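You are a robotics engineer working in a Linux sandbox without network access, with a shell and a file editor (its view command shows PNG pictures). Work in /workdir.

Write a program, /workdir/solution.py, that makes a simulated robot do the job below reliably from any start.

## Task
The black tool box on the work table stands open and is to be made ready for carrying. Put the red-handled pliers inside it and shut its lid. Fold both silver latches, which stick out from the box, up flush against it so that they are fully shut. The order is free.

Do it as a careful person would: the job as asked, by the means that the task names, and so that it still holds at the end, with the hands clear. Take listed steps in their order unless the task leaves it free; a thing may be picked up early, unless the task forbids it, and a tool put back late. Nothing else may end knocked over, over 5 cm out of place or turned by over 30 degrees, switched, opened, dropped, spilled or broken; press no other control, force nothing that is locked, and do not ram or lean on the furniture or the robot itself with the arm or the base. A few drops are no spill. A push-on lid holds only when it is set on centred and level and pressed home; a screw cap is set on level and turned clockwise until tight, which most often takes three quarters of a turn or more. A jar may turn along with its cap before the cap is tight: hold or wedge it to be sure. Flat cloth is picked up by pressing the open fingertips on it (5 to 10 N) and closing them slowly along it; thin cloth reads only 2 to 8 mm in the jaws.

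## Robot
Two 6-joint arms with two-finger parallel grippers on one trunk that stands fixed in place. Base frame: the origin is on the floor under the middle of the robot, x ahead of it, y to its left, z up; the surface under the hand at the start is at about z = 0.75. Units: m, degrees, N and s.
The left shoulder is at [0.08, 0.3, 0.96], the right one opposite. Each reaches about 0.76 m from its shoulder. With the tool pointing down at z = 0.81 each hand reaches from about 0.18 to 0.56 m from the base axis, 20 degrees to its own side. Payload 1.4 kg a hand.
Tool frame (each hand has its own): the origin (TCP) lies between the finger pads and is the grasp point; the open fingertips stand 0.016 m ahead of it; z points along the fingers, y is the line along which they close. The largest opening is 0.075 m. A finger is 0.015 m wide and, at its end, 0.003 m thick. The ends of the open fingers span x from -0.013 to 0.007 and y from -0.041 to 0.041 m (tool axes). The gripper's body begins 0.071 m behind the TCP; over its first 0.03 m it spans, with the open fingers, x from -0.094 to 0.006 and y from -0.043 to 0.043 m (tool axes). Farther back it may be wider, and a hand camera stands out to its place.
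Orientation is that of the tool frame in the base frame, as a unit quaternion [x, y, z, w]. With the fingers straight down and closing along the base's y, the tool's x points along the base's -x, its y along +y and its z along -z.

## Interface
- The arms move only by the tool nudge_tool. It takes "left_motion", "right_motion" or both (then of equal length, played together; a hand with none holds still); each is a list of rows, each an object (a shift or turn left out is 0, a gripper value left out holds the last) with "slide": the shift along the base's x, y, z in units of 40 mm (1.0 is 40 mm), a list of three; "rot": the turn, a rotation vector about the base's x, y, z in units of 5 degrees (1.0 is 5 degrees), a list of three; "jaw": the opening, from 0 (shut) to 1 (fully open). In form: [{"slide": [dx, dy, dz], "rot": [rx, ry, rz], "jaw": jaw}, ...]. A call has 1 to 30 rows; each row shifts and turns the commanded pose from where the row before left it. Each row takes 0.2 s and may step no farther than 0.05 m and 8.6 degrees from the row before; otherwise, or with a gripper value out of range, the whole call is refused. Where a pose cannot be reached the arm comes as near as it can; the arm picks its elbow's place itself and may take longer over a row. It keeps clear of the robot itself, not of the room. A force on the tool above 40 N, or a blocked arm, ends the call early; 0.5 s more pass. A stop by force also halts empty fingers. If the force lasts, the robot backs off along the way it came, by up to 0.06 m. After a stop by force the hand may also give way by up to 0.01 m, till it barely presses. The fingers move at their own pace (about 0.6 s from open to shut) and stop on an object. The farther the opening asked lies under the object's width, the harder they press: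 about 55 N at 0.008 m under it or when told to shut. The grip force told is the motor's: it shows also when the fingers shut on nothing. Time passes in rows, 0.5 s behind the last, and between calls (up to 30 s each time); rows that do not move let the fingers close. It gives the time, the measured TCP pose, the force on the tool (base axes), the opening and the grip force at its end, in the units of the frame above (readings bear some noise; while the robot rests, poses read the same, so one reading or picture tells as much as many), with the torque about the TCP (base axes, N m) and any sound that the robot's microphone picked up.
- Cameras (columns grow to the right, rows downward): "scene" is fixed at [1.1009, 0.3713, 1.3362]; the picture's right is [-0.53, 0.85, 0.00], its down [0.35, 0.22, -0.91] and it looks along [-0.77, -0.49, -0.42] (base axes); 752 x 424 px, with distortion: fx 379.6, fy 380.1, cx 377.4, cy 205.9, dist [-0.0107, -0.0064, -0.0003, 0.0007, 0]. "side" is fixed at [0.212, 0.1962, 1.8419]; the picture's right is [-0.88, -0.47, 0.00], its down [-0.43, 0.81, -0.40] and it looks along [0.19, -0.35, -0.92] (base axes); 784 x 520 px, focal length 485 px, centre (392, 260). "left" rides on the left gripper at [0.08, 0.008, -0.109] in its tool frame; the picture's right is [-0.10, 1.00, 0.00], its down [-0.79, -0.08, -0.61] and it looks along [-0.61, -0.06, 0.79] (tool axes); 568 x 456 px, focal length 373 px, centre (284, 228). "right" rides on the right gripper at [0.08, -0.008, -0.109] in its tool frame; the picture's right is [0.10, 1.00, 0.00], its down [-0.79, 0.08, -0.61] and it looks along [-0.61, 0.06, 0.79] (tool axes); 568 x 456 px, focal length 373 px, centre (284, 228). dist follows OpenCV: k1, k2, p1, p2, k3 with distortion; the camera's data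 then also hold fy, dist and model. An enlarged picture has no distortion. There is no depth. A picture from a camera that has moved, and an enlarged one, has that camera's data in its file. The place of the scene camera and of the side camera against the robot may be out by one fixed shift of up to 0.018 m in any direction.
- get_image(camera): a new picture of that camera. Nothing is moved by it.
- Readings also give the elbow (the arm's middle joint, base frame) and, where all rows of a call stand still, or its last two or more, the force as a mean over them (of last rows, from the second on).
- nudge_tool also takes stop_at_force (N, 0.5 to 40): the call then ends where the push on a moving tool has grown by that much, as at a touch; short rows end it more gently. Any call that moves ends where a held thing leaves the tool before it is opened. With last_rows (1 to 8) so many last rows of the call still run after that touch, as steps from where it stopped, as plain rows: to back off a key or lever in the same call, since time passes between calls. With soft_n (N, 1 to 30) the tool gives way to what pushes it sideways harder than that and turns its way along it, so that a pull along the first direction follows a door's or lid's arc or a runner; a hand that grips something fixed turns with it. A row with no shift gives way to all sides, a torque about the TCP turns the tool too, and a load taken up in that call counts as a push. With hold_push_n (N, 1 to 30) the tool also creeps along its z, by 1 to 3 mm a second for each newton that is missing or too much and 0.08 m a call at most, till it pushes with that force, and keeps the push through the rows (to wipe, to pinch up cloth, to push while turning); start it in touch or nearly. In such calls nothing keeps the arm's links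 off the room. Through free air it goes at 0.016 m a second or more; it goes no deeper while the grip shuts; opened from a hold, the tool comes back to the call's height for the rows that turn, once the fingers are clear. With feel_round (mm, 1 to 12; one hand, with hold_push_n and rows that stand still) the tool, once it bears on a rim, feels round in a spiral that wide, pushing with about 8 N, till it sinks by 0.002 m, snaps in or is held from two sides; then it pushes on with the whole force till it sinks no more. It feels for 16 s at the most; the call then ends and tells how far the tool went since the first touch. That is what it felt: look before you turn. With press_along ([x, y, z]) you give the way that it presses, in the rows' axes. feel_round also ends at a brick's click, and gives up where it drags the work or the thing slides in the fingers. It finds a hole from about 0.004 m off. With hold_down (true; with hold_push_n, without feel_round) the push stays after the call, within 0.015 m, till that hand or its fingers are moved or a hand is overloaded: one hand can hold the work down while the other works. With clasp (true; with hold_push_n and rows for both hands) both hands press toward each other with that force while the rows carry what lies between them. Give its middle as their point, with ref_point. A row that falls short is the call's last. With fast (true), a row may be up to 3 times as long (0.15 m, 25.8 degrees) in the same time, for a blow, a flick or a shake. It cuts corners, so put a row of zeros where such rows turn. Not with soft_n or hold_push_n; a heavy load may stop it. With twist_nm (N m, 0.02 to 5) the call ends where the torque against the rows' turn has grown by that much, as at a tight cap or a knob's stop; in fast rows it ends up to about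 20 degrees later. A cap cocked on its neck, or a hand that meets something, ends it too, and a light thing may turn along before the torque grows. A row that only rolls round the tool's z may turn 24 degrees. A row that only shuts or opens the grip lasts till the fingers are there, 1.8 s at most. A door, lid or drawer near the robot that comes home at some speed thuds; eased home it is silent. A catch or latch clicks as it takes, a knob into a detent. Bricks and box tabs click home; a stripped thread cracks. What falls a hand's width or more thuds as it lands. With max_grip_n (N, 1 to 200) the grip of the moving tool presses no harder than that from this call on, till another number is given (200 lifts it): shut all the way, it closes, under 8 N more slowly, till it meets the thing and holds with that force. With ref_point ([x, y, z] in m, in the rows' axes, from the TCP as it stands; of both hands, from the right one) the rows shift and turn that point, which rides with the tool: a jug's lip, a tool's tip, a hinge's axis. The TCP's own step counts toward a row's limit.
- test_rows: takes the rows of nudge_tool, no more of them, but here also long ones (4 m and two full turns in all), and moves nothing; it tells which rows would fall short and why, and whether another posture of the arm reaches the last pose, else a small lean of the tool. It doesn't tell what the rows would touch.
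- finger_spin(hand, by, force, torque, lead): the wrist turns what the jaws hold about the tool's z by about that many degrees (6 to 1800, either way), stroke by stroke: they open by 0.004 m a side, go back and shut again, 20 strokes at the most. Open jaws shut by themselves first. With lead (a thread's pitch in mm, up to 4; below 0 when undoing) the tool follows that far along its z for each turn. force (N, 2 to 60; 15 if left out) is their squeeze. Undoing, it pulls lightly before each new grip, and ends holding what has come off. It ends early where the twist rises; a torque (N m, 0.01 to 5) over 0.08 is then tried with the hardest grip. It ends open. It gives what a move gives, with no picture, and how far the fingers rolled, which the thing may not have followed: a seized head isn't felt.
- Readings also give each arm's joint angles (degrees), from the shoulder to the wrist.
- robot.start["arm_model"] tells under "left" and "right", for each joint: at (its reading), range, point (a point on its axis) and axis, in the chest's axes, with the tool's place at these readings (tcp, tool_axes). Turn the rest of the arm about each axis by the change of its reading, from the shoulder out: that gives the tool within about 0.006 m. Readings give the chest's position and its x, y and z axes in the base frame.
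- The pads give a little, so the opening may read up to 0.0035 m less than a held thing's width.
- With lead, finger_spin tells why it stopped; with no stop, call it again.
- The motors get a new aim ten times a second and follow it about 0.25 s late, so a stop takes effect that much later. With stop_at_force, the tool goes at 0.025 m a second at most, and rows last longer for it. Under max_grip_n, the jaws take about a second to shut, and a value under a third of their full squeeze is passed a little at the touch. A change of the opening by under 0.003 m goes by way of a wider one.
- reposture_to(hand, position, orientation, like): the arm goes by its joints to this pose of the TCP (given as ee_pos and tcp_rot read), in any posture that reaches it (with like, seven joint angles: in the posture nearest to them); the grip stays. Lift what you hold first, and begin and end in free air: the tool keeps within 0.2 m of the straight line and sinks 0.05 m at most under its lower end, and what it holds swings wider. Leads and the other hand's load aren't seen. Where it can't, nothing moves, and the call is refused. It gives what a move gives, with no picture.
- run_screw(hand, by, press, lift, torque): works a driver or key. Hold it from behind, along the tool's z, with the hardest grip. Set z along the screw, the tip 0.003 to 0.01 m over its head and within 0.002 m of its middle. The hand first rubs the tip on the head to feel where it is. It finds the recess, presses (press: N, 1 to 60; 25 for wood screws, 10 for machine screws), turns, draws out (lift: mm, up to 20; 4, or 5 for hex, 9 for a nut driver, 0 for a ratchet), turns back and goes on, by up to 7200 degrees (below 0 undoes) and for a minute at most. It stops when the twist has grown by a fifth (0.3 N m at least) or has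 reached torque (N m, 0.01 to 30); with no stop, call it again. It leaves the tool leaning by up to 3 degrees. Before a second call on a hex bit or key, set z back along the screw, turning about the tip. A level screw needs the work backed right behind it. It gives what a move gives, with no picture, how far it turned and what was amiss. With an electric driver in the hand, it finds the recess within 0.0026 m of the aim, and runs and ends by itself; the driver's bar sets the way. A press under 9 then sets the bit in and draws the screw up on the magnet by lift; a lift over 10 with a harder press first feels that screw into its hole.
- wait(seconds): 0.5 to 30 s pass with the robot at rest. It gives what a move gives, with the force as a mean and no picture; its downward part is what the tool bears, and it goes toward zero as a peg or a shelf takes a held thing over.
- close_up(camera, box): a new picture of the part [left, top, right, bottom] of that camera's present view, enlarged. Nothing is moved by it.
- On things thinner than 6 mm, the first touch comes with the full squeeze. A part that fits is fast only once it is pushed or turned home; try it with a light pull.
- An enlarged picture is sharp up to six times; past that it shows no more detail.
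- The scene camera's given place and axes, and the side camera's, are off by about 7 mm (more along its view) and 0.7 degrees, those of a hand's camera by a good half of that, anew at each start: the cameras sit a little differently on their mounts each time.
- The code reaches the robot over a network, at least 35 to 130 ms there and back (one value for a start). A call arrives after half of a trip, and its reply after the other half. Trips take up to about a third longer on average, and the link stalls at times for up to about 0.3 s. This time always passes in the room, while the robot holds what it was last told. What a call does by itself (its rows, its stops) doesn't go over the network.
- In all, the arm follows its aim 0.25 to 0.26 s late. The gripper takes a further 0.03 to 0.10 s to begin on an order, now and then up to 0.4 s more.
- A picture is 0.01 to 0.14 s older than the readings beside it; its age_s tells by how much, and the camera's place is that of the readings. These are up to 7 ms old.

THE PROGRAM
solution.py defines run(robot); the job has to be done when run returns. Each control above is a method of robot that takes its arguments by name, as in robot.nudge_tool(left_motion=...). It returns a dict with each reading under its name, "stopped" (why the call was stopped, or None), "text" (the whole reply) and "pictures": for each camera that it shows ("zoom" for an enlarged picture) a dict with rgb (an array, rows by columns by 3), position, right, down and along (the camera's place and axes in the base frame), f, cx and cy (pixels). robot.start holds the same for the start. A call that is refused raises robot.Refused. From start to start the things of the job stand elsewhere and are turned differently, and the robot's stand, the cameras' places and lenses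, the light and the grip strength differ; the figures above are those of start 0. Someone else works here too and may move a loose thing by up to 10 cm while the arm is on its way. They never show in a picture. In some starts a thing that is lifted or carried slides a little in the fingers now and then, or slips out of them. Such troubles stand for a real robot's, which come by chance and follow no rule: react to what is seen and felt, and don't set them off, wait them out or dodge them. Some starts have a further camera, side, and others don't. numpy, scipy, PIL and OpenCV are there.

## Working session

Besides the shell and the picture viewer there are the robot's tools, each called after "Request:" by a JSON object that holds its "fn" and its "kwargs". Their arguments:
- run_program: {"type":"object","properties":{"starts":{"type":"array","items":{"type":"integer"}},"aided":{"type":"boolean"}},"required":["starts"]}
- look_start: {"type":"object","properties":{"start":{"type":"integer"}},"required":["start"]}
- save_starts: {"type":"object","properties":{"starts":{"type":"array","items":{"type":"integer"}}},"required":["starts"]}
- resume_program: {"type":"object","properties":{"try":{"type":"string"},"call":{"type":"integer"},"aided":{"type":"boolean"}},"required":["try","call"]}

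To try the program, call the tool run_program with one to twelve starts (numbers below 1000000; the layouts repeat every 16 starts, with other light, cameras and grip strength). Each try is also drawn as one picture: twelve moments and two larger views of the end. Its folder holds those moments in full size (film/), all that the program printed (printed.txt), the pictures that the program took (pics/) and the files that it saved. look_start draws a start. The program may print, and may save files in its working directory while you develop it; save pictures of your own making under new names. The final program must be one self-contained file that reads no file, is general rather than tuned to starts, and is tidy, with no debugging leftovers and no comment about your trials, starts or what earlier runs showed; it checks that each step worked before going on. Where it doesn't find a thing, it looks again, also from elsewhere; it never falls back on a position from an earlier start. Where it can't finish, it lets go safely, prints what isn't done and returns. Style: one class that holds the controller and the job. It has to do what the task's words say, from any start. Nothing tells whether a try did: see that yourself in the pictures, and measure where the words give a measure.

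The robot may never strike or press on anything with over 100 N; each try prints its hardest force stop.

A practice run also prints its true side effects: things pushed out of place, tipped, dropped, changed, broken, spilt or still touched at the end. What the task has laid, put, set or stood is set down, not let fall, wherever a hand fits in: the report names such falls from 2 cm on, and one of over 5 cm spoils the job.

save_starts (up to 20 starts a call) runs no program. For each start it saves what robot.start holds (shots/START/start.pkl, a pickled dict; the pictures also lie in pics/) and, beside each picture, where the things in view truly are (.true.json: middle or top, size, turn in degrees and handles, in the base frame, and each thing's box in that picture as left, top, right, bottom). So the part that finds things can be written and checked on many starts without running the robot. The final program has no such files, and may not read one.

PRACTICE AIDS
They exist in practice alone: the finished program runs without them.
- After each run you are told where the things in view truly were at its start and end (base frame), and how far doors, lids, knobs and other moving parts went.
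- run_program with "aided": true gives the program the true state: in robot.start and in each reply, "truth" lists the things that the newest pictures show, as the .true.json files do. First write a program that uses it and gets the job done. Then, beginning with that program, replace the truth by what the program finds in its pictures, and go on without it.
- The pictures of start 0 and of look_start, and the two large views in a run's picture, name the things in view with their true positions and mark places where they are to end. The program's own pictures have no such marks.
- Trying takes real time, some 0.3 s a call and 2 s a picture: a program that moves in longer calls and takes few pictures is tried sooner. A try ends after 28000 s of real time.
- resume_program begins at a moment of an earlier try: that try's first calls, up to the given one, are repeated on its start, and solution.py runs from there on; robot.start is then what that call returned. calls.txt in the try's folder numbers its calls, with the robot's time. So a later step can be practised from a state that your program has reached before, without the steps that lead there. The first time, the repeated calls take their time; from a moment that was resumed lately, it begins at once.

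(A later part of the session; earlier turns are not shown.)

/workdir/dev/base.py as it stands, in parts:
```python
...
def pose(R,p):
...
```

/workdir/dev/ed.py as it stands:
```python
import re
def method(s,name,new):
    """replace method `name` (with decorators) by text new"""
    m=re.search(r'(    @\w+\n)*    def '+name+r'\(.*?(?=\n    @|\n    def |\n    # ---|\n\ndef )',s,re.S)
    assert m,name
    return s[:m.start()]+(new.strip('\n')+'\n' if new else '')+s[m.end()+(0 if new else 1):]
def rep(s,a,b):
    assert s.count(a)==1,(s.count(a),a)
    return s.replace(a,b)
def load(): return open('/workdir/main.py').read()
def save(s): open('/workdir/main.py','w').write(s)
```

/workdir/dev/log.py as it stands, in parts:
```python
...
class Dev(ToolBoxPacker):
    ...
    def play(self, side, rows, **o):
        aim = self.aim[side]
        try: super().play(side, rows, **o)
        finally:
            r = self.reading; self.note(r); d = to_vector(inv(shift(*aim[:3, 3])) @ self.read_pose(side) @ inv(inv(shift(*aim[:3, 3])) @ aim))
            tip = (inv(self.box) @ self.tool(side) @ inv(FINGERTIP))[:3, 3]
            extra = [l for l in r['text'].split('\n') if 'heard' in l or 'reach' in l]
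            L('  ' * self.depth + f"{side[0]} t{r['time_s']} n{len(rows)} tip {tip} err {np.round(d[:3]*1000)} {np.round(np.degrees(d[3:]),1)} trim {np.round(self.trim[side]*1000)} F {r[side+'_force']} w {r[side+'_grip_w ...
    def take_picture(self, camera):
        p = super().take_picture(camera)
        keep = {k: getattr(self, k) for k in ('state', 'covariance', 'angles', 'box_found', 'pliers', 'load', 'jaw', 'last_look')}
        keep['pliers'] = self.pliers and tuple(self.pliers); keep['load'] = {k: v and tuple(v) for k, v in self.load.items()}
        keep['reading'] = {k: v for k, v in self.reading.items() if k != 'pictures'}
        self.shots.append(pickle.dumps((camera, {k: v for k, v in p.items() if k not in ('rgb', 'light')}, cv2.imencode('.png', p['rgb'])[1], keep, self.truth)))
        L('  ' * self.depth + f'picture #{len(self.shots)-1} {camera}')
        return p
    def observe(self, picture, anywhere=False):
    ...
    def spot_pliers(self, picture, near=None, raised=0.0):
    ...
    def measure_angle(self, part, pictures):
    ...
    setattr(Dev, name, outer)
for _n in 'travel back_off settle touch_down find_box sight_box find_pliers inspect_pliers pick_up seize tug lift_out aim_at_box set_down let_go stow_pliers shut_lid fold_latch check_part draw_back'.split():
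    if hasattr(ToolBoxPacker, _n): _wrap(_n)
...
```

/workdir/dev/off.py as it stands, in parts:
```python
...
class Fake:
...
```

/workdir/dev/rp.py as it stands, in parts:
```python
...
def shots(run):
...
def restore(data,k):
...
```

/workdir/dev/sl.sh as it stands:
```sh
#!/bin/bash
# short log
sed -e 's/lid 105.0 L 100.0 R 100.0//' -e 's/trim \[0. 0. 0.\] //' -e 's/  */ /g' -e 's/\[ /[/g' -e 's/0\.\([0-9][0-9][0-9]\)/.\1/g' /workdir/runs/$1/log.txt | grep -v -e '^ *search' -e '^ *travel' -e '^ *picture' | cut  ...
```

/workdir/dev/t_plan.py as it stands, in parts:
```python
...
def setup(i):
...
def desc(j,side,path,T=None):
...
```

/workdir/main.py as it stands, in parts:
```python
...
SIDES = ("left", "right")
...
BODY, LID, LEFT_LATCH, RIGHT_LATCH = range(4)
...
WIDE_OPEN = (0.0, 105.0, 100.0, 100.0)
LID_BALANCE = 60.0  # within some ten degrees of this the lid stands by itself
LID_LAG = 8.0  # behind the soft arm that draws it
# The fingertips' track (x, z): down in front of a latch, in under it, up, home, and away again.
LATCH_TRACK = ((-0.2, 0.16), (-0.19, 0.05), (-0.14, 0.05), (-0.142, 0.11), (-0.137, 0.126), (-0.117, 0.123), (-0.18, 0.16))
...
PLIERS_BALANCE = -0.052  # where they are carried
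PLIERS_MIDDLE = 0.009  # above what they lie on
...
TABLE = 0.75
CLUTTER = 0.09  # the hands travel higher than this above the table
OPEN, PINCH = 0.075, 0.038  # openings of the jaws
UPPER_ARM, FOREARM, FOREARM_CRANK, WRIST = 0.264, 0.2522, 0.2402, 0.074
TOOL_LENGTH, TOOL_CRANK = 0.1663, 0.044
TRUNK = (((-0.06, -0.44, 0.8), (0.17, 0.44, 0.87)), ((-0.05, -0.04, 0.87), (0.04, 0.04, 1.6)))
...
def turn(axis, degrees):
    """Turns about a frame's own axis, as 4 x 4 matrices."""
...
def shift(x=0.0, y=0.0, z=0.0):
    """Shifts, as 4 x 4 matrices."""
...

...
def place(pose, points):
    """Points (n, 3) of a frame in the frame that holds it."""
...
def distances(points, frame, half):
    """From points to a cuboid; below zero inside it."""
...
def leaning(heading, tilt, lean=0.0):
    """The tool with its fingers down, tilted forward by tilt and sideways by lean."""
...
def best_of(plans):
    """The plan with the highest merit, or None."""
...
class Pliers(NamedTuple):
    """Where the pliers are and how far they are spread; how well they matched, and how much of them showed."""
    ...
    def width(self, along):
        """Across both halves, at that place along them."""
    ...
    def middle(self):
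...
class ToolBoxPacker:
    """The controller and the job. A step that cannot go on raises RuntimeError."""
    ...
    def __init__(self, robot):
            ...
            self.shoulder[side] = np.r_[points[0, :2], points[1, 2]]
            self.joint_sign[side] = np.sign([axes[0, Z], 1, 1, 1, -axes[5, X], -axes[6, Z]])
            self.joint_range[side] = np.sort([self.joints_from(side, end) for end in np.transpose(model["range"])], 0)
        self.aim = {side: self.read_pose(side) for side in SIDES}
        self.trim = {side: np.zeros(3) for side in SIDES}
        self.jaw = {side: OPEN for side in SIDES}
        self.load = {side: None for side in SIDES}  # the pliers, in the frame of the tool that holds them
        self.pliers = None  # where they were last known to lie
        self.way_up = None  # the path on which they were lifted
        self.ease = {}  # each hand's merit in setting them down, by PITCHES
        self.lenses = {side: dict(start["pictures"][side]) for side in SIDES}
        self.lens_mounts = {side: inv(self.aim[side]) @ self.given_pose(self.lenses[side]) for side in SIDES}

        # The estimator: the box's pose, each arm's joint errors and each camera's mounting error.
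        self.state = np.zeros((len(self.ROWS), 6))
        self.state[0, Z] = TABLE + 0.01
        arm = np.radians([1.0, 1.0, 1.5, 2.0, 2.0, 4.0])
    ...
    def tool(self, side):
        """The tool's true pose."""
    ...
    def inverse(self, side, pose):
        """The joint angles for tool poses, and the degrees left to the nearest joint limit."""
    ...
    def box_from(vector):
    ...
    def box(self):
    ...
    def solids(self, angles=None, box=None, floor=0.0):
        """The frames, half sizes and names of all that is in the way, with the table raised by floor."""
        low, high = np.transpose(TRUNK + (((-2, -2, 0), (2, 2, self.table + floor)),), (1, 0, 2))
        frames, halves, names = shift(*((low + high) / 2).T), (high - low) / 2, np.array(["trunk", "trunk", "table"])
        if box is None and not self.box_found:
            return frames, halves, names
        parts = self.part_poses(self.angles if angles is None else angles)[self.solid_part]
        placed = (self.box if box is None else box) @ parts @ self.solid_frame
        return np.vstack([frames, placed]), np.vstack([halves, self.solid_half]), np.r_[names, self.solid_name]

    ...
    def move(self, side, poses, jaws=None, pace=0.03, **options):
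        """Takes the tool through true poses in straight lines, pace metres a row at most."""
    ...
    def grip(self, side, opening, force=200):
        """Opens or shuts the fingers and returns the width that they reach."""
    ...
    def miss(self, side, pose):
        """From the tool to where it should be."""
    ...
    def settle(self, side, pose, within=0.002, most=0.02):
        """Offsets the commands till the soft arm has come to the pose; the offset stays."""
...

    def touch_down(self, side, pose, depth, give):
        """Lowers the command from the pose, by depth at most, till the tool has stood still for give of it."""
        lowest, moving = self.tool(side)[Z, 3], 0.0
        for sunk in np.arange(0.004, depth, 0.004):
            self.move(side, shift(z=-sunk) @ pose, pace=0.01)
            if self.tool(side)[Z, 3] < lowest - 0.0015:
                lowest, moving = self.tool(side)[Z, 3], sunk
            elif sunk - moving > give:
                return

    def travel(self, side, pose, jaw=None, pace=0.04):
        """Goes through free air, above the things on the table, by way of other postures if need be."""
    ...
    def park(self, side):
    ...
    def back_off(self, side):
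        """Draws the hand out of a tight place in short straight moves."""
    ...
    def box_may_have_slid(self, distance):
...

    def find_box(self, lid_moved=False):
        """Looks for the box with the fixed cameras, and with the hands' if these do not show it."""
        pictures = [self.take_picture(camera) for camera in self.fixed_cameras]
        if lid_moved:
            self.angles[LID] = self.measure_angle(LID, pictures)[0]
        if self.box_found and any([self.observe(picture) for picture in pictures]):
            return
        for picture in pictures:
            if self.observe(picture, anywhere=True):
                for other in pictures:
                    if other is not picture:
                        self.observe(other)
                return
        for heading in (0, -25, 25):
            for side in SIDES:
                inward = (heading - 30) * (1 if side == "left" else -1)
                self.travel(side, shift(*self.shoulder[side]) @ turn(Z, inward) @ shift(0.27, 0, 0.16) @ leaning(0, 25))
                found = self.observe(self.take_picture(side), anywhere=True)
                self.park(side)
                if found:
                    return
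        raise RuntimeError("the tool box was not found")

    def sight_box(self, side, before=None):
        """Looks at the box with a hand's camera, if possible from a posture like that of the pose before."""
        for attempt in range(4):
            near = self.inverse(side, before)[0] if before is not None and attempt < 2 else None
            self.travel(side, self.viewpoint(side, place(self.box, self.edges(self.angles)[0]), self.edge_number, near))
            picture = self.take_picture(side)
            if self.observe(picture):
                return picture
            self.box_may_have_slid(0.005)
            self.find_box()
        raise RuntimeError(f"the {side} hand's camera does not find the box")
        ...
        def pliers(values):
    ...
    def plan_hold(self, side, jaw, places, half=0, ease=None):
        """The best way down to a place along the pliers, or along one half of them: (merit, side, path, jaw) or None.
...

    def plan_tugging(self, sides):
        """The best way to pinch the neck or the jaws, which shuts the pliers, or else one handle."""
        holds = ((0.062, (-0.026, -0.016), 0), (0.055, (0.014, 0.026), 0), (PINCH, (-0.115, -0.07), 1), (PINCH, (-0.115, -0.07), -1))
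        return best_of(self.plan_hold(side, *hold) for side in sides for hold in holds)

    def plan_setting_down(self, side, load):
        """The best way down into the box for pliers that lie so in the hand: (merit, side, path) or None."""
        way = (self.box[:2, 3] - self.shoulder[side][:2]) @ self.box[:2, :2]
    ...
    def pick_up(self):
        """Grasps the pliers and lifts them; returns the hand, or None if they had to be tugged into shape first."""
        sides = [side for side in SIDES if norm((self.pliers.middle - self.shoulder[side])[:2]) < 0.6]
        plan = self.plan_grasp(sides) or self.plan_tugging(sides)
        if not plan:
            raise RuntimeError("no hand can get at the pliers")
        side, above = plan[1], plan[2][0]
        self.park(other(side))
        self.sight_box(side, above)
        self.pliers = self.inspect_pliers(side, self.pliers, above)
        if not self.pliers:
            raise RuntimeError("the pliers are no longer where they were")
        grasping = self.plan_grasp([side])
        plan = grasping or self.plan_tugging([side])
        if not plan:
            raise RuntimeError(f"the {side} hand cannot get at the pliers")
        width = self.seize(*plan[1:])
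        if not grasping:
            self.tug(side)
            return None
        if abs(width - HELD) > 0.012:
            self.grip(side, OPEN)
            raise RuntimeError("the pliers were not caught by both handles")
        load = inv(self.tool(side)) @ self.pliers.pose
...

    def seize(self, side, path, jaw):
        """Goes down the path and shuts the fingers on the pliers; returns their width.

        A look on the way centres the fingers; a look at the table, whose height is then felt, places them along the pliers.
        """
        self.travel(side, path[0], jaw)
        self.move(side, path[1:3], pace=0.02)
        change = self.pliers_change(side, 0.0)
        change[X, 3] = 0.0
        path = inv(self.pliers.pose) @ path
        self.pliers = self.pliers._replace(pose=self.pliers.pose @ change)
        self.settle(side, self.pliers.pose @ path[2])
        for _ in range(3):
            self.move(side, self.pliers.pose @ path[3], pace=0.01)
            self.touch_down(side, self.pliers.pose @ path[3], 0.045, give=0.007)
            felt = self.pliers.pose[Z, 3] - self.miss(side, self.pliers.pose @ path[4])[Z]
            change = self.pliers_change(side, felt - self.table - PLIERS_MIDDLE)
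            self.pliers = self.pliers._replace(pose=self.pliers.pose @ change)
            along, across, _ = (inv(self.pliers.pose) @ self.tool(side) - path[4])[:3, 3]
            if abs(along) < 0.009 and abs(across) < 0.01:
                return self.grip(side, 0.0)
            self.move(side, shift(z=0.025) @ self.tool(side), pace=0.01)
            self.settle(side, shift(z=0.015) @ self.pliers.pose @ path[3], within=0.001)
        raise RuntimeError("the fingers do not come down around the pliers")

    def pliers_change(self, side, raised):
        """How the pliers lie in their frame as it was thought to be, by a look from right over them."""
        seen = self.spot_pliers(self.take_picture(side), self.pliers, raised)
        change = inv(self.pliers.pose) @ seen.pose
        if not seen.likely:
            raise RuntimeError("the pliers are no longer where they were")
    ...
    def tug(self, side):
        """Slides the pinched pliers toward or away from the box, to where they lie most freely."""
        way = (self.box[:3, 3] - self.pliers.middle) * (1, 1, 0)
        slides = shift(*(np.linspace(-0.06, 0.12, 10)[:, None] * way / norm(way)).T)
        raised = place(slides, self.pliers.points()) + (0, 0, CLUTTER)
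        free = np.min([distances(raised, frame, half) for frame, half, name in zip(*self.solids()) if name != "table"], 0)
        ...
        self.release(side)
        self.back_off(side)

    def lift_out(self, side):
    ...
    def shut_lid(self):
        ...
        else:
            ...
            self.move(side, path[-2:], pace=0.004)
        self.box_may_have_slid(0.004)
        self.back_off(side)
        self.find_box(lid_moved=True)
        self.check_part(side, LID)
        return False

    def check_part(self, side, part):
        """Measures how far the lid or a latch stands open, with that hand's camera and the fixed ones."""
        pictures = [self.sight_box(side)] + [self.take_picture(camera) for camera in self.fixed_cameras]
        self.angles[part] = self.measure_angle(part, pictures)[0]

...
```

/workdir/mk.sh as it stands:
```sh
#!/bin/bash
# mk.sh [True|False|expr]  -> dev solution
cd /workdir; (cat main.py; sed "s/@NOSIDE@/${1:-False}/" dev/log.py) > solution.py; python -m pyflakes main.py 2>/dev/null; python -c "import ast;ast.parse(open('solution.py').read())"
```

```bash
cd /workdir/dev; cp main_v12.py ../main.py; cat > t10.py <<'EOF'
from off import *
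for i in range(16):
    r=Fake(i);B=ToolBoxPacker.box_from(r.box());P=inv(B)@r.pliers().pose
    s=r.truth.get('chair seat')
    print(i,Pliers(P).middle[:2].round(3),round(np.degrees(np.arctan2(P[1,0],P[0,0]))),r.pliers().middle[:2].round(3),s and (place(inv(B),[s['centre']])[0].round(3),s['size']))
EOF
python t10.py; grep -A3 -m3 'stopped in row' ../runs/013_start105/calls.txt | head; python - <<'EOF'
import sys; sys.path.insert(0,'/workdir/dev')
from rp import *
d=shots('13:105')
j,p,t=restore(d,5);print(j.reading['text'])
EOF
```

```text
0 [-0.165 -0.299] -78 [ 0.258 -0.131] (array([ 0.337, -0.456,  0.047]), [0.473, 0.519, 0.08])
1 [-0.113 -0.352] -68 [ 0.258 -0.135] (array([ 0.336, -0.456,  0.047]), [0.473, 0.519, 0.08])
2 [-0.044 -0.353] -84 [ 0.341 -0.149] (array([ 0.338, -0.456,  0.047]), [0.473, 0.519, 0.08])
3 [-0.041 -0.344] -128 [ 0.315 -0.251] (array([ 0.337, -0.456,  0.047]), [0.473, 0.519, 0.08])
4 [-0.142 -0.375] -129 [ 0.293 -0.131] (array([ 0.336, -0.456,  0.047]), [0.473, 0.519, 0.08])
5 [-0.078 -0.389] 59 [ 0.292 -0.15 ] (array([ 0.338, -0.456,  0.047]), [0.473, 0.519, 0.08])
6 [-0.121 -0.419] 111 [ 0.47 -0.28] None
7 [-0.027 -0.427] -110 [ 0.231 -0.213] (array([ 0.337, -0.456,  0.047]), [0.473, 0.519, 0.08])
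8 [-0.024 -0.346] -63 [ 0.397 -0.194] (array([ 0.336, -0.456,  0.047]), [0.473, 0.519, 0.08])
9 [ 0.028 -0.34 ] -83 [ 0.401 -0.19 ] (array([ 0.338, -0.456,  0.047]), [0.473, 0.519, 0.08])
10 [-0.099 -0.299] -58 [ 0.305 -0.107] (array([ 0.336, -0.456,  0.047]), [0.473, 0.519, 0.08])
11 [-0.119 -0.331] 48 [ 0.234 -0.08 ] (array([ 0.337, -0.456,  0.047]), [0.473, 0.519, 0.08])
12 [-0.062 -0.378] 90 [ 0.529 -0.239] None
13 [-0.122 -0.355] -83 [ 0.249 -0.13 ] (array([ 0.336, -0.456,  0.047]), [0.473, 0.519, 0.08])
14 [-0.026 -0.431] 57 [ 0.264 -0.323] (array([ 0.337, -0.456,  0.047]), [0.473, 0.519, 0.08])
15 [-0.156 -0.304] -30 [ 0.297 -0.106] (array([ 0.338, -0.456,  0.047]), [0.473, 0.519, 0.08])
time_s: 54.2
left_ee_pos: [0.2792, 0.4541, 1.0098]
left_tcp_rot: [-0.298, 0.946, 0.039, 0.119]
left_force: [2.5, 0.1, 1.2]
left_ft_torque: [0.0, 0.03, 0.02]
left_grip_width: 0.0751
left_gripper_force: 0.0
left_joint angles: [-35.0, -4.3, 0.0, 101.2, 68.7, 90.2, -0.1]
left_elbow: [0.0601, 0.3001, 1.2231]
right_ee_pos: [0.3973, -0.202, 0.8159]
right_tcp_rot: [-0.426, 0.868, 0.121, 0.225]
right_force: [-1.0, 0.6, 1.9]
right_ft_torque: [-0.09, 0.03, -0.04]
right_grip_width: 0.0751
right_gripper_force: 0.1
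right_joint angles: [11.1, 17.0, 0.0, 126.6, 14.0, 70.1, -37.3]
right_elbow: [0.1559, -0.2809, 1.2121]
right joints allow a turn about the tool's z of: [160.0, -80.0]
chest position: [-0.0, 0.0, 0.96]
chest axes: [[1.0, 0.0, 0.0], [0.0, 1.0, 0.0], [0.0, 0.0, 1.0]]
```

```bash
cd /workdir/dev; cat > e13.py <<'EOF'
from ed import *
s=load()
s=rep(s,'''LID_LAG = 8.0  # behind the soft arm that draws it
''','''LID_LAG = 5.0  # behind the soft arm that draws it
''')
s=rep(s,'''CLUTTER = 0.09  # the hands travel higher than this above the table
''','''CLUTTER = 0.09  # the hands travel higher than this above the table
OBSTACLE = (0.05, 0.12, CLUTTER / 2)  # the half size given to a thing that a hand has met there
BUMP = 12.0  # newtons; more than the joints' friction shows on the way down
''')
s=rep(s,'''        self.way_up = None''','''        self.obstacles = []  # the frames of things met beside them; x points into each
        self.way_up = None''')
s=rep(s,'''        if box is None and not self.box_found:
            return frames, halves, names
''','''        for frame in self.obstacles:
            frames, halves, names = np.vstack([frames, [frame]]), np.vstack([halves, OBSTACLE]), np.r_[names, ["obstacle"]]
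        if box is None and not self.box_found:
            return frames, halves, names
''')
s=rep(s,'''    def touch_down(self, side, pose, depth, give):''','''    def sink(self, side, pose):
        """Goes down to the pose in short steps; False if the hand comes to bear on something first."""
        way = self.miss(side, pose)
        for rest in np.linspace(1, 0, int(norm(way) / 0.014) + 2)[1:]:
            self.move(side, shift(*(-rest * way)) @ pose, pace=0.015)
            if self.reading[side + "_force"][Z] > BUMP:
                return False
        return True

    def touch_down(self, side, pose, depth, give):''')
s=method(s,'find_box','''    def find_box(self, lid_moved=False):
        """Looks for the box with the fixed cameras, and with the hands' if these do not show it."""
        pictures = [self.take_picture(camera) for camera in self.fixed_cameras]
        if lid_moved:
            self.angles[LID] = self.measure_angle(LID, pictures)[0]
        if self.box_found and any([self.observe(picture) for picture in pictures]):
            return
        for picture in pictures:
            if self.discover_box(picture):
                for further in pictures:
                    if further is not picture:
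                        self.observe(further)
                return
        for heading in (0, -25, 25):
            for side in SIDES:
                inward = (heading - 30) * (1 if side == "left" else -1)
                self.travel(side, shift(*self.shoulder[side]) @ turn(Z, inward) @ shift(0.3, 0, 0.2) @ leaning(0, 45))
                found = self.discover_box(self.take_picture(side))
                self.park(side)
                if found:
                    return
        raise RuntimeError("the tool box was not found")

    def discover_box(self, picture):
        """Seeks the box all over a picture, with its lid as it is thought to be, else wide open, shut or half open."""
        thought = self.angles[LID]
        for angle in dict.fromkeys((thought, WIDE_OPEN[LID], 0.0, LID_BALANCE)):
            self.angles[LID] = angle
            if self.observe(picture, anywhere=True):
                return True
        self.angles[LID] = thought
        return False
''')
s=method(s,'plan_tugging','''    def plan_tugging(self, sides):
        """The best way to pinch the neck or the jaws, which shuts the pliers, or else one handle."""
        holds = [(min(OPEN, self.pliers.width(-0.026) + 0.022), (-0.026, -0.016), 0),
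                 (self.pliers.width(0.026) + 0.022, (0.014, 0.026), 0),
                 (PINCH, (-0.115, -0.07), 1), (PINCH, (-0.115, -0.07), -1)]
        return best_of(self.plan_hold(side, *hold) for side in sides for hold in holds)
''')
s=rep(s,'''        if not plan:
            raise RuntimeError("no hand can get at the pliers")
''','''        if not plan:
            self.obstacles.clear()
            raise RuntimeError("no hand can get at the pliers")
''')
s=method(s,'seize','''    def seize(self, side, path, jaw):
        """Goes down the path and shuts the fingers on the pliers; returns their width.

        A look on the way centres the fingers. A look at the table, whose height is then felt,
        places them along the pliers, and tells whether it is the table that they have met.
        """
        self.travel(side, path[0], jaw)
        self.move(side, path[1], pace=0.02)
        if not self.sink(side, path[2]):
            self.note_obstacle(side)
        path = inv(self.pliers.pose) @ path
        self.follow_pliers(self.spot_pliers(self.take_picture(side), self.pliers), lengthwise=False)
        self.settle(side, self.pliers.pose @ path[2], most=0.012)
        for _ in range(3):
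            if self.sink(side, self.pliers.pose @ path[3]):
                self.touch_down(side, self.pliers.pose @ path[3], 0.045, give=0.007)
            raised = self.pliers.pose[Z, 3] - self.miss(side, self.pliers.pose @ path[4])[Z] - self.table - PLIERS_MIDDLE
            picture = self.take_picture(side)
            touched, below = (self.spot_pliers(picture, self.pliers, height) for height in (raised, 0.0))
            held_up = raised > 0.01 and below.score > touched.score
            self.follow_pliers(below if held_up else touched)
            along, across, _ = (inv(self.pliers.pose) @ self.tool(side) - path[4])[:3, 3]
            if held_up and (abs(across) < 0.008 or raised > 0.028):
                self.note_obstacle(side)
            if abs(along) < 0.009 and abs(across) < 0.01 and not held_up:
                return self.grip(side, 0.0)
            self.move(side, shift(z=0.025) @ self.tool(side), pace=0.01)
            self.settle(side, shift(z=0.015) @ self.pliers.pose @ path[3], within=0.001)
        raise RuntimeError("the fingers do not come down around the pliers")
''')
s=method(s,'pliers_change','''    def follow_pliers(self, seen, lengthwise=True):
        """Takes up where a look from right over the pliers has shown them, if that is near where they were."""
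        change = inv(self.pliers.pose) @ seen.pose
        if not seen.likely:
            raise RuntimeError("the pliers are no longer where they were")
        if (abs(change[:2, 3]) > (0.045, 0.022)).any() or change[X, X] < 0.96 or seen.spread > self.pliers.spread + 12:
            self.pliers = seen
            raise RuntimeError("the pliers have moved")
        change[X, 3] *= lengthwise
        self.pliers = self.pliers._replace(pose=self.pliers.pose @ change)

    def note_obstacle(self, side):
        """Marks the thing that holds the hand up, on the side that the torque points to, and gives up this go."""
        torque = self.reading[side + "_ft_torque"]
        along, across = np.array([-torque[Y], torque[X], 0]) @ self.pliers.pose[:3, :2]
        if abs(across) > 0.5 * abs(along):
            heading, distance = 90 * np.sign(across), self.jaw[side] / 2 + 0.008
        else:
            heading, distance = 180 * (along < 0), 0.05
        x, y = (inv(self.pliers.pose) @ self.tool(side))[:2, 3]
        self.obstacles.append(self.pliers.pose @ shift(x, y, -PLIERS_MIDDLE) @ turn(Z, heading)
                              @ shift(distance + OBSTACLE[X], 0, OBSTACLE[Z]))
        raise RuntimeError("something lies too close beside the pliers")
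''')
s=rep(s,'''        """Slides the pinched pliers toward or away from the box, to where they lie most freely."""
        way = (self.box[:3, 3] - self.pliers.middle) * (1, 1, 0)
        slides = shift(*(np.linspace(-0.06, 0.12, 10)[:, None] * way / norm(way)).T)
''','''        """Slides the pinched pliers to where they lie most freely: off an obstacle, else toward or away from the box."""
        way, lengths = (self.box[:3, 3] - self.pliers.middle) * (1, 1, 0), np.linspace(-0.06, 0.12, 10)
        for frame in self.obstacles:
            if distances(self.pliers.middle, frame, OBSTACLE) < 0.07:
                way, lengths = -frame[:3, X], np.linspace(0.04, 0.06, 3)
        slides = shift(*(lengths[:, None] * way / norm(way)).T)
''')
s=rep(s,'''            self.grip(side, 0.0)
            self.move(side, path[2:-1], pace=0.008)
''','''            self.grip(side, 0.0, force=12)  # lightly, for the wall to pivot between the pads
            self.move(side, path[2:-1], pace=0.008)
''')
s=rep(s,'''        pictures = [self.sight_box(side)] +''','''        self.back_off(side)
        pictures = [self.sight_box(side)] +''')
s=rep(s,'''        self.box_may_have_slid(0.004)
        self.back_off(side)
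        self.find_box(lid_moved=True)
''','''        self.box_may_have_slid(0.004)
        self.find_box(lid_moved=True)
''')
save(s)
EOF
python e13.py; python - <<'EOF'
import re
s=open('/workdir/dev/log.py').read()
s=s.replace("F {r[side+'_force']} w","F {r[side+'_force']} T {r[side+'_ft_torque']} w").replace("'travel back_off","'sink note_obstacle travel back_off").replace("'last_look')}","'last_look', 'obstacles')}")
open('/workdir/dev/log.py','w').write(s)
EOF
cat > t11.py <<'EOF'
from t_plan import *
r,j=setup(9)
for side in SIDES:
  for out,up,tilt in((0.27,0.16,25),(0.3,0.2,45),(0.3,0.16,40),(0.32,0.2,50)):
    P=shift(*j.shoulder[side])@shift(out,0,up)@leaning(0,tilt);q,room=j.inverse(side,P);C=P@j.lens_mounts[side]
    print(side,out,up,tilt,np.degrees(q).round(),room.round(),C[:3,3].round(2),C[:3,2].round(2))
j.pliers=r.pliers()
for head in(90,-90):
    j.obstacles=[j.pliers.pose@shift(PLIERS_BALANCE,0,-PLIERS_MIDDLE)@turn(Z,head)@shift(0.0455+0.05,0,0.045)]
    print(head,place(inv(j.box),[j.obstacles[0][:3,3]]))
    for f in(j.plan_grasp,j.plan_tugging):
        t=time.time();p=f(['right']);print(f.__name__,p and (round(p[0],2),desc(j,p[1],p[2][[0,0,-1,-1,-1]],j.pliers.pose),p[3]),time.time()-t)
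EOF
export OMP_NUM_THREADS=1 OPENBLAS_NUM_THREADS=1; python t11.py
```

```text
left 0.27 0.16 25 [ 0. -6. 77. 83.  0.  0.] 5.0 [0.21 0.31 1.19] [ 0.89 -0.06 -0.46]
left 0.3 0.2 45 [  0. -14.  83.  66.   0.   0.] 22.0 [0.23 0.31 1.18] [ 0.99 -0.06 -0.13]
left 0.3 0.16 40 [  0. -14.  90.  64.   0.   0.] 24.0 [0.23 0.31 1.15] [ 0.97 -0.06 -0.22]
left 0.32 0.2 50 [  0. -15.  87.  58.   0.   0.] 30.0 [0.25 0.31 1.17] [ 1.   -0.06 -0.04]
right 0.27 0.16 25 [ 0. -6. 77. 83.  0.  0.] 5.0 [ 0.21 -0.31  1.19] [ 0.89  0.06 -0.46]
right 0.3 0.2 45 [  0. -14.  83.  66.   0.   0.] 22.0 [ 0.23 -0.31  1.18] [ 0.99  0.06 -0.13]
right 0.3 0.16 40 [  0. -14.  90.  64.   0.   0.] 24.0 [ 0.23 -0.31  1.15] [ 0.97  0.06 -0.21]
right 0.32 0.2 50 [  0. -15.  87.  58.   0.   0.] 30.0 [ 0.25 -0.31  1.17] [ 1.    0.06 -0.04]
90 [[ 0.123 -0.327  0.045]]
plan_grasp None 12.977934837341309
plan_tugging (np.float64(1.33), 'right room 43 [0.024 0.    0.129] z[ 0.    0.34 -0.94] -> [ 0.023  0.    -0.001] z[ 0.    0.34 -0.94]', np.float64(0.044)) 4.949214696884155
-90 [[-0.067 -0.351  0.045]]
plan_grasp None 1.2399613857269287
plan_tugging (np.float64(1.27), 'right room 14 [0.017 0.004 0.129] z[-0.06 -0.33 -0.94] -> [ 0.017 -0.    -0.001] z[-0.06 -0.33 -0.94]', np.float64(0.044)) 4.9151012897491455
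```

```bash
cd /workdir/dev; python - <<'EOF'
from t_plan import *
r,j=setup(9);side='left'
for out,up,tilt in((0.25,0.12,20),(0.24,0.13,25),(0.22,0.13,25),(0.25,0.1,22)):
    P=shift(*j.shoulder[side])@shift(out,0,up)@leaning(0,tilt);q,room=j.inverse(side,P);C=P@j.lens_mounts[side]
    print(side,out,up,tilt,np.degrees(q).round(),room.round(),C[:3,3].round(2),C[:3,2].round(2))
EOF
cd ..; sed -i 's/shift(0.3, 0, 0.2) @ leaning(0, 45)/shift(0.24, 0, 0.13) @ leaning(0, 25)/' main.py; ./mk.sh True
```

```text
left 0.25 0.12 20 [ 0. -9. 90. 80.  0.  0.] 8.0 [0.2  0.31 1.16] [ 0.84 -0.06 -0.54]
left 0.24 0.13 25 [  0. -15.  93.  77.   0.   0.] 11.0 [0.18 0.31 1.16] [ 0.89 -0.06 -0.46]
left 0.22 0.13 25 [  0. -19.  95.  79.   0.   0.] 9.0 [0.16 0.31 1.16] [ 0.89 -0.06 -0.46]
left 0.25 0.1 22 [  0. -13.  98.  73.   0.   0.] 15.0 [0.2  0.31 1.13] [ 0.86 -0.06 -0.51]
```

Request:
{"fn": "run_program", "kwargs": {"starts": [105,102], "aided": true}}

```text
start 105: the program ran to its end; ended at 434 s after 198 calls; force stops 0; side effects: none; picture: runs/014_start105/film.png
truly, at the start (base frame, m): pliers middle [0.394, -0.191, 0.758], turned -128.0 degrees; tool box top [0.622, 0.07, 0.76], turned -135.0 degrees; tool box lid middle [0.742, -0.059, 0.975], turned to 105.0 degrees (shut 0.0, open 105.0); left catch middle [0.607, 0.236, 0.841], turned to 100.0 degrees (shut 0.0, open 100.0); right catch middle [0.452, 0.081, 0.835], turned to 100.0 degrees (shut 0.0, open 100.0); screw middle [0.537, -0.221, 0.821], turned -135.0 degrees; chair seat middle [0.538, -0.492, 0.79], turned -135.0 degrees; tool box middle [0.621, 0.069, 0.82], turned -135.0 degrees; screw middle [0.713, -0.192, 0.769], turned 156.0 degrees; washer middle [0.731, -0.283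, 0.751], turned -135.0 degrees; screw middle [0.732, -0.197, 0.771], turned -19.0 degrees; screw middle [0.74, -0.206, 0.77], turned -131.0 degrees; screw middle [0.757, -0.247, 0.766], turned -138.0 degrees; screw middle [0.744, -0.181, 0.767], turned 75.0 degrees; flat screwdriver middle [0.336, -0.679, 0.764], turned -39.0 degrees; screw middle [0.749, -0.2, 0.771], turned -158.0 degrees
truly, at the end (base frame, m): pliers middle [0.651, 0.037, 0.768], turned -126.0 degrees; tool box top [0.623, 0.071, 0.76], turned -135.0 degrees; tool box lid middle [0.616, 0.074, 0.921], turned to -0.0 degrees (shut 0.0, open 105.0); left catch middle [0.615, 0.232, 0.872], turned to 0.1 degrees (shut 0.0, open 100.0); right catch middle [0.459, 0.076, 0.869], turned to 0.0 degrees (shut 0.0, open 100.0); flat screwdriver middle [0.336, -0.679, 0.764], turned -39.0 degrees; chair seat middle [0.538, -0.492, 0.79], turned -135.0 degrees; tension knob middle [0.159, -0.78, 0.846], turned to 720.0 degrees (shut 0.0, open 2160.0); gas lift column middle [0.221, -0.834, 1.078], slid to 0.1 (shut 0.0, open 0.1); screw middle [0.622, -0.316, 0.821], turned -135.0 degrees; rocking housing middle [0.201, -0.816, 0.809], turned to -0.0 degrees (shut 0.0, open 12.0)
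truly, parts that move: tool box lid turns from 0 (shut) to 105 (open) degrees: 105 at the start, -0 to 105 on the way, -0 at the end; left catch turns from 0 (shut) to 100 (open) degrees: 100 at the start, 0.1 to 100 on the way, 0.1 at the end; right catch turns from 0 (shut) to 100 (open) degrees: 100 at the start, 0 to 100 on the way, 0 at the end; tension knob turns from 0 (shut) to 2160 (open) degrees: 720 at the start, 720 to 720 on the way, 720 at the end; gas lift column slides from 0 (shut) to 100 (open) mm: 100 at the start, 100 to 100 on the way, 100 at the end; rocking housing turns from 0 (shut) to 12 (open) degrees: -0 at the start, -0 to -0 on the way, -0 at the end
Trying again: something lies too close beside the pliers.
Trying again: the pliers have moved.
Done: the pliers are in the box, and its lid and both latches are shut.
t 433.6 cpu 132

start 102: the program ran to its end; ended at 523 s after 215 calls; force stops 0; side effects: tool box was pushed out of place; picture: runs/014_start102/film.png
truly, at the start (base frame, m): pliers middle [0.473, -0.273, 0.758], turned 111.0 degrees; tool box top [0.591, 0.139, 0.76], turned -90.0 degrees; tool box lid middle [0.767, 0.133, 0.975], turned to 105.0 degrees (shut 0.0, open 105.0); left catch middle [0.462, 0.247, 0.841], turned to 100.0 degrees (shut 0.0, open 100.0); right catch middle [0.463, 0.027, 0.835], turned to 100.0 degrees (shut 0.0, open 100.0); tool box middle [0.59, 0.137, 0.82], turned -90.0 degrees
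truly, at the end (base frame, m): pliers middle [0.617, 0.019, 0.762], turned -56.0 degrees; tool box top [0.551, 0.043, 0.754], turned -65.0 degrees; tool box lid middle [0.548, 0.041, 0.915], turned to -0.0 degrees (shut 0.0, open 105.0); left catch middle [0.389, 0.089, 0.832], turned to 100.0 degrees (shut 0.0, open 100.0); right catch middle [0.48, -0.111, 0.832], turned to 100.0 degrees (shut 0.0, open 100.0)
truly, parts that move: tool box lid turns from 0 (shut) to 105 (open) degrees: 105 at the start, -0 to 105 on the way, -0 at the end; left catch turns from 0 (shut) to 100 (open) degrees: 100 at the start, 100 to 100 on the way, 100 at the end; right catch turns from 0 (shut) to 100 (open) degrees: 100 at the start, 100 to 100 on the way, 100 at the end; tension knob turns from 0 (shut) to 2160 (open) degrees: 720 at the start, 720 to 720 on the way, 720 at the end; gas lift column slides from 0 (shut) to 100 (open) mm: 100 at the start, 100 to 100 on the way, 100 at the end
Trying again: the left hand's camera does not find the box.
Trying again: no hand can get at the right latch.
Trying again: no hand can get at the right latch.
Trying again: no hand can get at the right latch.
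Trying again: no hand can get at the right latch.
Trying again: no hand can get at the right latch.
Trying again: no hand can get at the right latch.
Trying again: no hand can get at the right latch.
Trying again: no hand can get at the right latch.
Trying again: no hand can get at the right latch.
Trying again: the right hand's camera does not find the box.
Trying again: the right hand's camera does not find the box.
Trying again: the right hand's camera does not find the box.
Trying again: the right hand's camera does not find the box.
Trying again: the right hand's camera does not find the box.
Trying again: the right hand's camera does not find the box.
Trying again: the right hand's camera does not find the box.
Trying again: the box is not where it was.
Trying again: the box is not where it was.
Not done: the right latch is not shut; the left latch is not shut.
t 523.2 cpu 213
```

```bash
cd /workdir; dev/sl.sh 014_start102 250 | awk '/^shut_lid/{c++} c>=1' | grep -v -e '^ *angle' -e sight_box -e settle | sed -e 's/ L 100.0 R 100.0//' -e 's/pl \[.*//' | head -60
```

```text
shut_lid []
 aim_at_box ['left']
 l t133.6 n12 tip [-.061 .053 .212] err [1. -1. -3.] [0.8 0.4 -0. ] F [5.5, -1.2, 1.0] T [0.05, 0.01, 0.04] w .075 | box [0.59, .137, 0.82] 
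 observe left False q 0.82 n [969. 883. 0. 88.] ang [0. 105. 100. 100.] box [.604 .137 .761] [2.3 -0.4 0.3] [-0.2 -1.3 1.1 -3.1 0.7 -1.5]
 l t137.0 n9 tip [.122 .196 .283] err [-4. -3. -0.] [0. 0.9 -0.2] F [-12.9, -0.2, -2.9] T [0.03, 0.01, -0.05] w .038 | box [0.59, .137, 0.82] 
 l t137.7 n1 tip [.127 .198 .287] err [-2. -3. 3.] [0. 0. -0.2] trim [3. 2. 0.] F [-10.6, -0.1, -2.2] T [0.03, -0.01, -0.03] w .038 | box [0.59, .137, 0.82] 
 l t138.5 n1 tip [.127 .198 .288] err [-1. -3. 7.] [0.1 -0.2 -0.2] trim [2. 3. -2.] F [3.1, -0.1, 2.3] T [0.05, 0.1, -0.01] w .038 | box [0.59, .137, 0.82] 
 l t139.3 n1 tip [.127 .198 .284] err [-1. -3. 7.] [0. -0.1 -0.2] trim [1. 3. -6.] F [1.4, -0.3, 1.1] T [0.01, 0.08, 0.0] w .038 | box [0.59, .137, 0.82] 
 l t140.8 n5 tip [.176 .199 .273] err [0. -3. 10.] [0.1 -0.6 -0.2] trim [1. 3. -6.] F [-11.3, -0.3, -1.3] T [0.02, -0.01, -0.07] w .038 | box [0.59, .137, 0.82] 
 l t144.2 n4 tip [.176 .197 .268] err [0. -5. 5.] [0.1 -0.5 -0.1] trim [1. 3. -6.] F [-5.9, -1.4, -0.6] T [0.06, -0.06, 0.14] w .004 | box [0.59, .137, 0.82] 
 l t148.7 n20 tip [.047 .201 .264] err [6. -1. 15.] [-0.6 -3.1 0.5] trim [1. 3. -6.] F [6.1, -0.7, -0.5] T [-0.15, -0.41, -0.09] w .004 | lid 62.1 box [.588, .139, .819] 
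 l t150.3 n4 tip [.044 0.2 0.25 ] err [2. -1. 2.] [-0.7 -0.7 0.2] trim [1. 3. -6.] F [3.4, -0.2, -1.2] T [-0.08, -0.14, 0.06] w .038 | lid 57.4 box [.589, .138, 0.82] 
 l t151.9 n5 tip [-0.01 .198 .224] err [-2. -2. -20.] [-0.5 3.6 0.2] trim [1. 3. -6.] F [4.8, 0.7, -3.9] T [0.01, 0.02, 0.02] w .038 | lid 43.0 box [.589, .138, 0.82] 
 find_box []
 observe scene False q 0.84 n [827. 928. 18. 0.] ang [0. 42.8 94.4 100. ] box [.602 .139 .761] [2.3 -0.4 0.6] 
 check_part ['left', 1]
 back_off ['left']
 l t155.1 n5 tip [-.048 .195 .203] err [-2. -2. -20.] [-0.2 3.6 0.1] F [4.4, -0.7, -3.9] T [0.05, 0.0, 0.02] w .038 | lid 31.9 box [.589, .138, 0.82] 
 l t161.2 n26 tip [-.297 -.073 .308] err [0. -0. -6.] [0.4 0.6 -0.3] F [-0.3, 3.2, -4.6] T [-0.05, -0.02, -0.1] w .038 ['heard: thud'] | lid -0.0 box [.551, .042, .813] 
 observe left False None box [.602 .139 .761] [2.3 -0.4 0.6] [-0.2 -1.4 1.1 -3.1 0.6 -1.5]
 find_box []
 observe scene False None box [.602 .139 .761] [2.3 -0.4 0.6] 
 observe scene True None box [.602 .139 .761] [2.3 -0.4 0.6] 
 observe scene True None box [.602 .139 .761] [2.3 -0.4 0.6] 
 observe scene True q 0.64 n [1085. 1224. 0. 0.] ang [0. 0. 100. 100.] box [.884 -.027 .756] [2.4 0.9 80.7] 
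 l t170.7 n9 tip [-0.13 .382 .268] err [-5. 2. -1.] [0.5 0.4 0.5] F [-8.0, 6.2, -3.7] T [0.01, 0.08, 0.04] w .038 | lid -0.0 box [.551, .042, .813] 
 observe left False None box [.884 -.027 .756] [2.4 0.9 80.7] [-0.1 -1.3 1.5 -2.3 0.8 -1.6]
 find_box []
 observe scene False q 0.66 n [1060. 1231. 0. 0.] ang [0. 0. 100. 100.] box [.881 -.024 .754] [2.7 1.2 81. ] 
 l t175.7 n9 tip [-.145 .515 .301] err [3. -3. -6.] [0.4 0.5 -0.3] F [3.6, -5.4, 2.5] T [-0.07, 0.08, -0.06] w .038 | lid -0.0 box [.551, .042, .813] 
 observe left False None box [.881 -.024 .754] [2.7 1.2 81. ] [-0. -1.2 1.5 -2.1 0.7 -1.4]
 find_box []
 observe scene False q 0.67 n [1079. 1231. 0. 0.] ang [0. 0. 100. 100.] box [0.88 -.023 .753] [2.8 1.3 81.2] 
 l t181.4 n12 tip [.128 .411 .214] err [1. -2. -2.] [0.1 0.2 0.1] F [1.2, -0.3, 0.7] T [0.01, 0.1, 0.04] w .038 | lid -0.0 box [.551, .042, .813] 
 observe left False None box [0.88 -.023 .753] [2.8 1.3 81.2] [0.1 -1.2 1.5 -2. 0.6 -1.3]
 find_box []
 observe scene False q 0.70 n [1088. 1226. 0. 0.] ang [0. 0. 100. 100.] box [.881 -.024 .753] [2.8 1.4 81.6] 
 !! the left hand's camera does not find the box
 !! the left hand's camera does not find the box
 !! the left hand's camera does not find the box
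draw_back []
 back_off ['left']
 l t186.7 n12 tip [.385 .665 0.22 ] err [5. -1. 0.] [0.4 -0. 0.2] F [4.9, 2.4, 3.4] T [0.0, 0.02, 0.08] w .038 | lid -0.0 box [.551, .042, .813] 
 back_off ['right']
find_box []
 observe scene False q 0.69 n [1085. 1223. 0. 0.] ang [0. 0. 100. 100.] box [.882 -.026 .752] [2.8 1.4 82. ] 
shut_lid []
fold_latch [3]
 !! no hand can get at the right latch
draw_back []
 back_off ['left']
 back_off ['right']
find_box []
 observe scene False q 0.69 n [1124. 1225. 0. 0.] ang [0. 4.5 100. 100. ] box [.881 -.027 .753] [2.9 1.3 81.4] 
fold_latch [3]
 !! no hand can get at the right latch
draw_back []
 back_off ['left']
 back_off ['right']
find_box []
```

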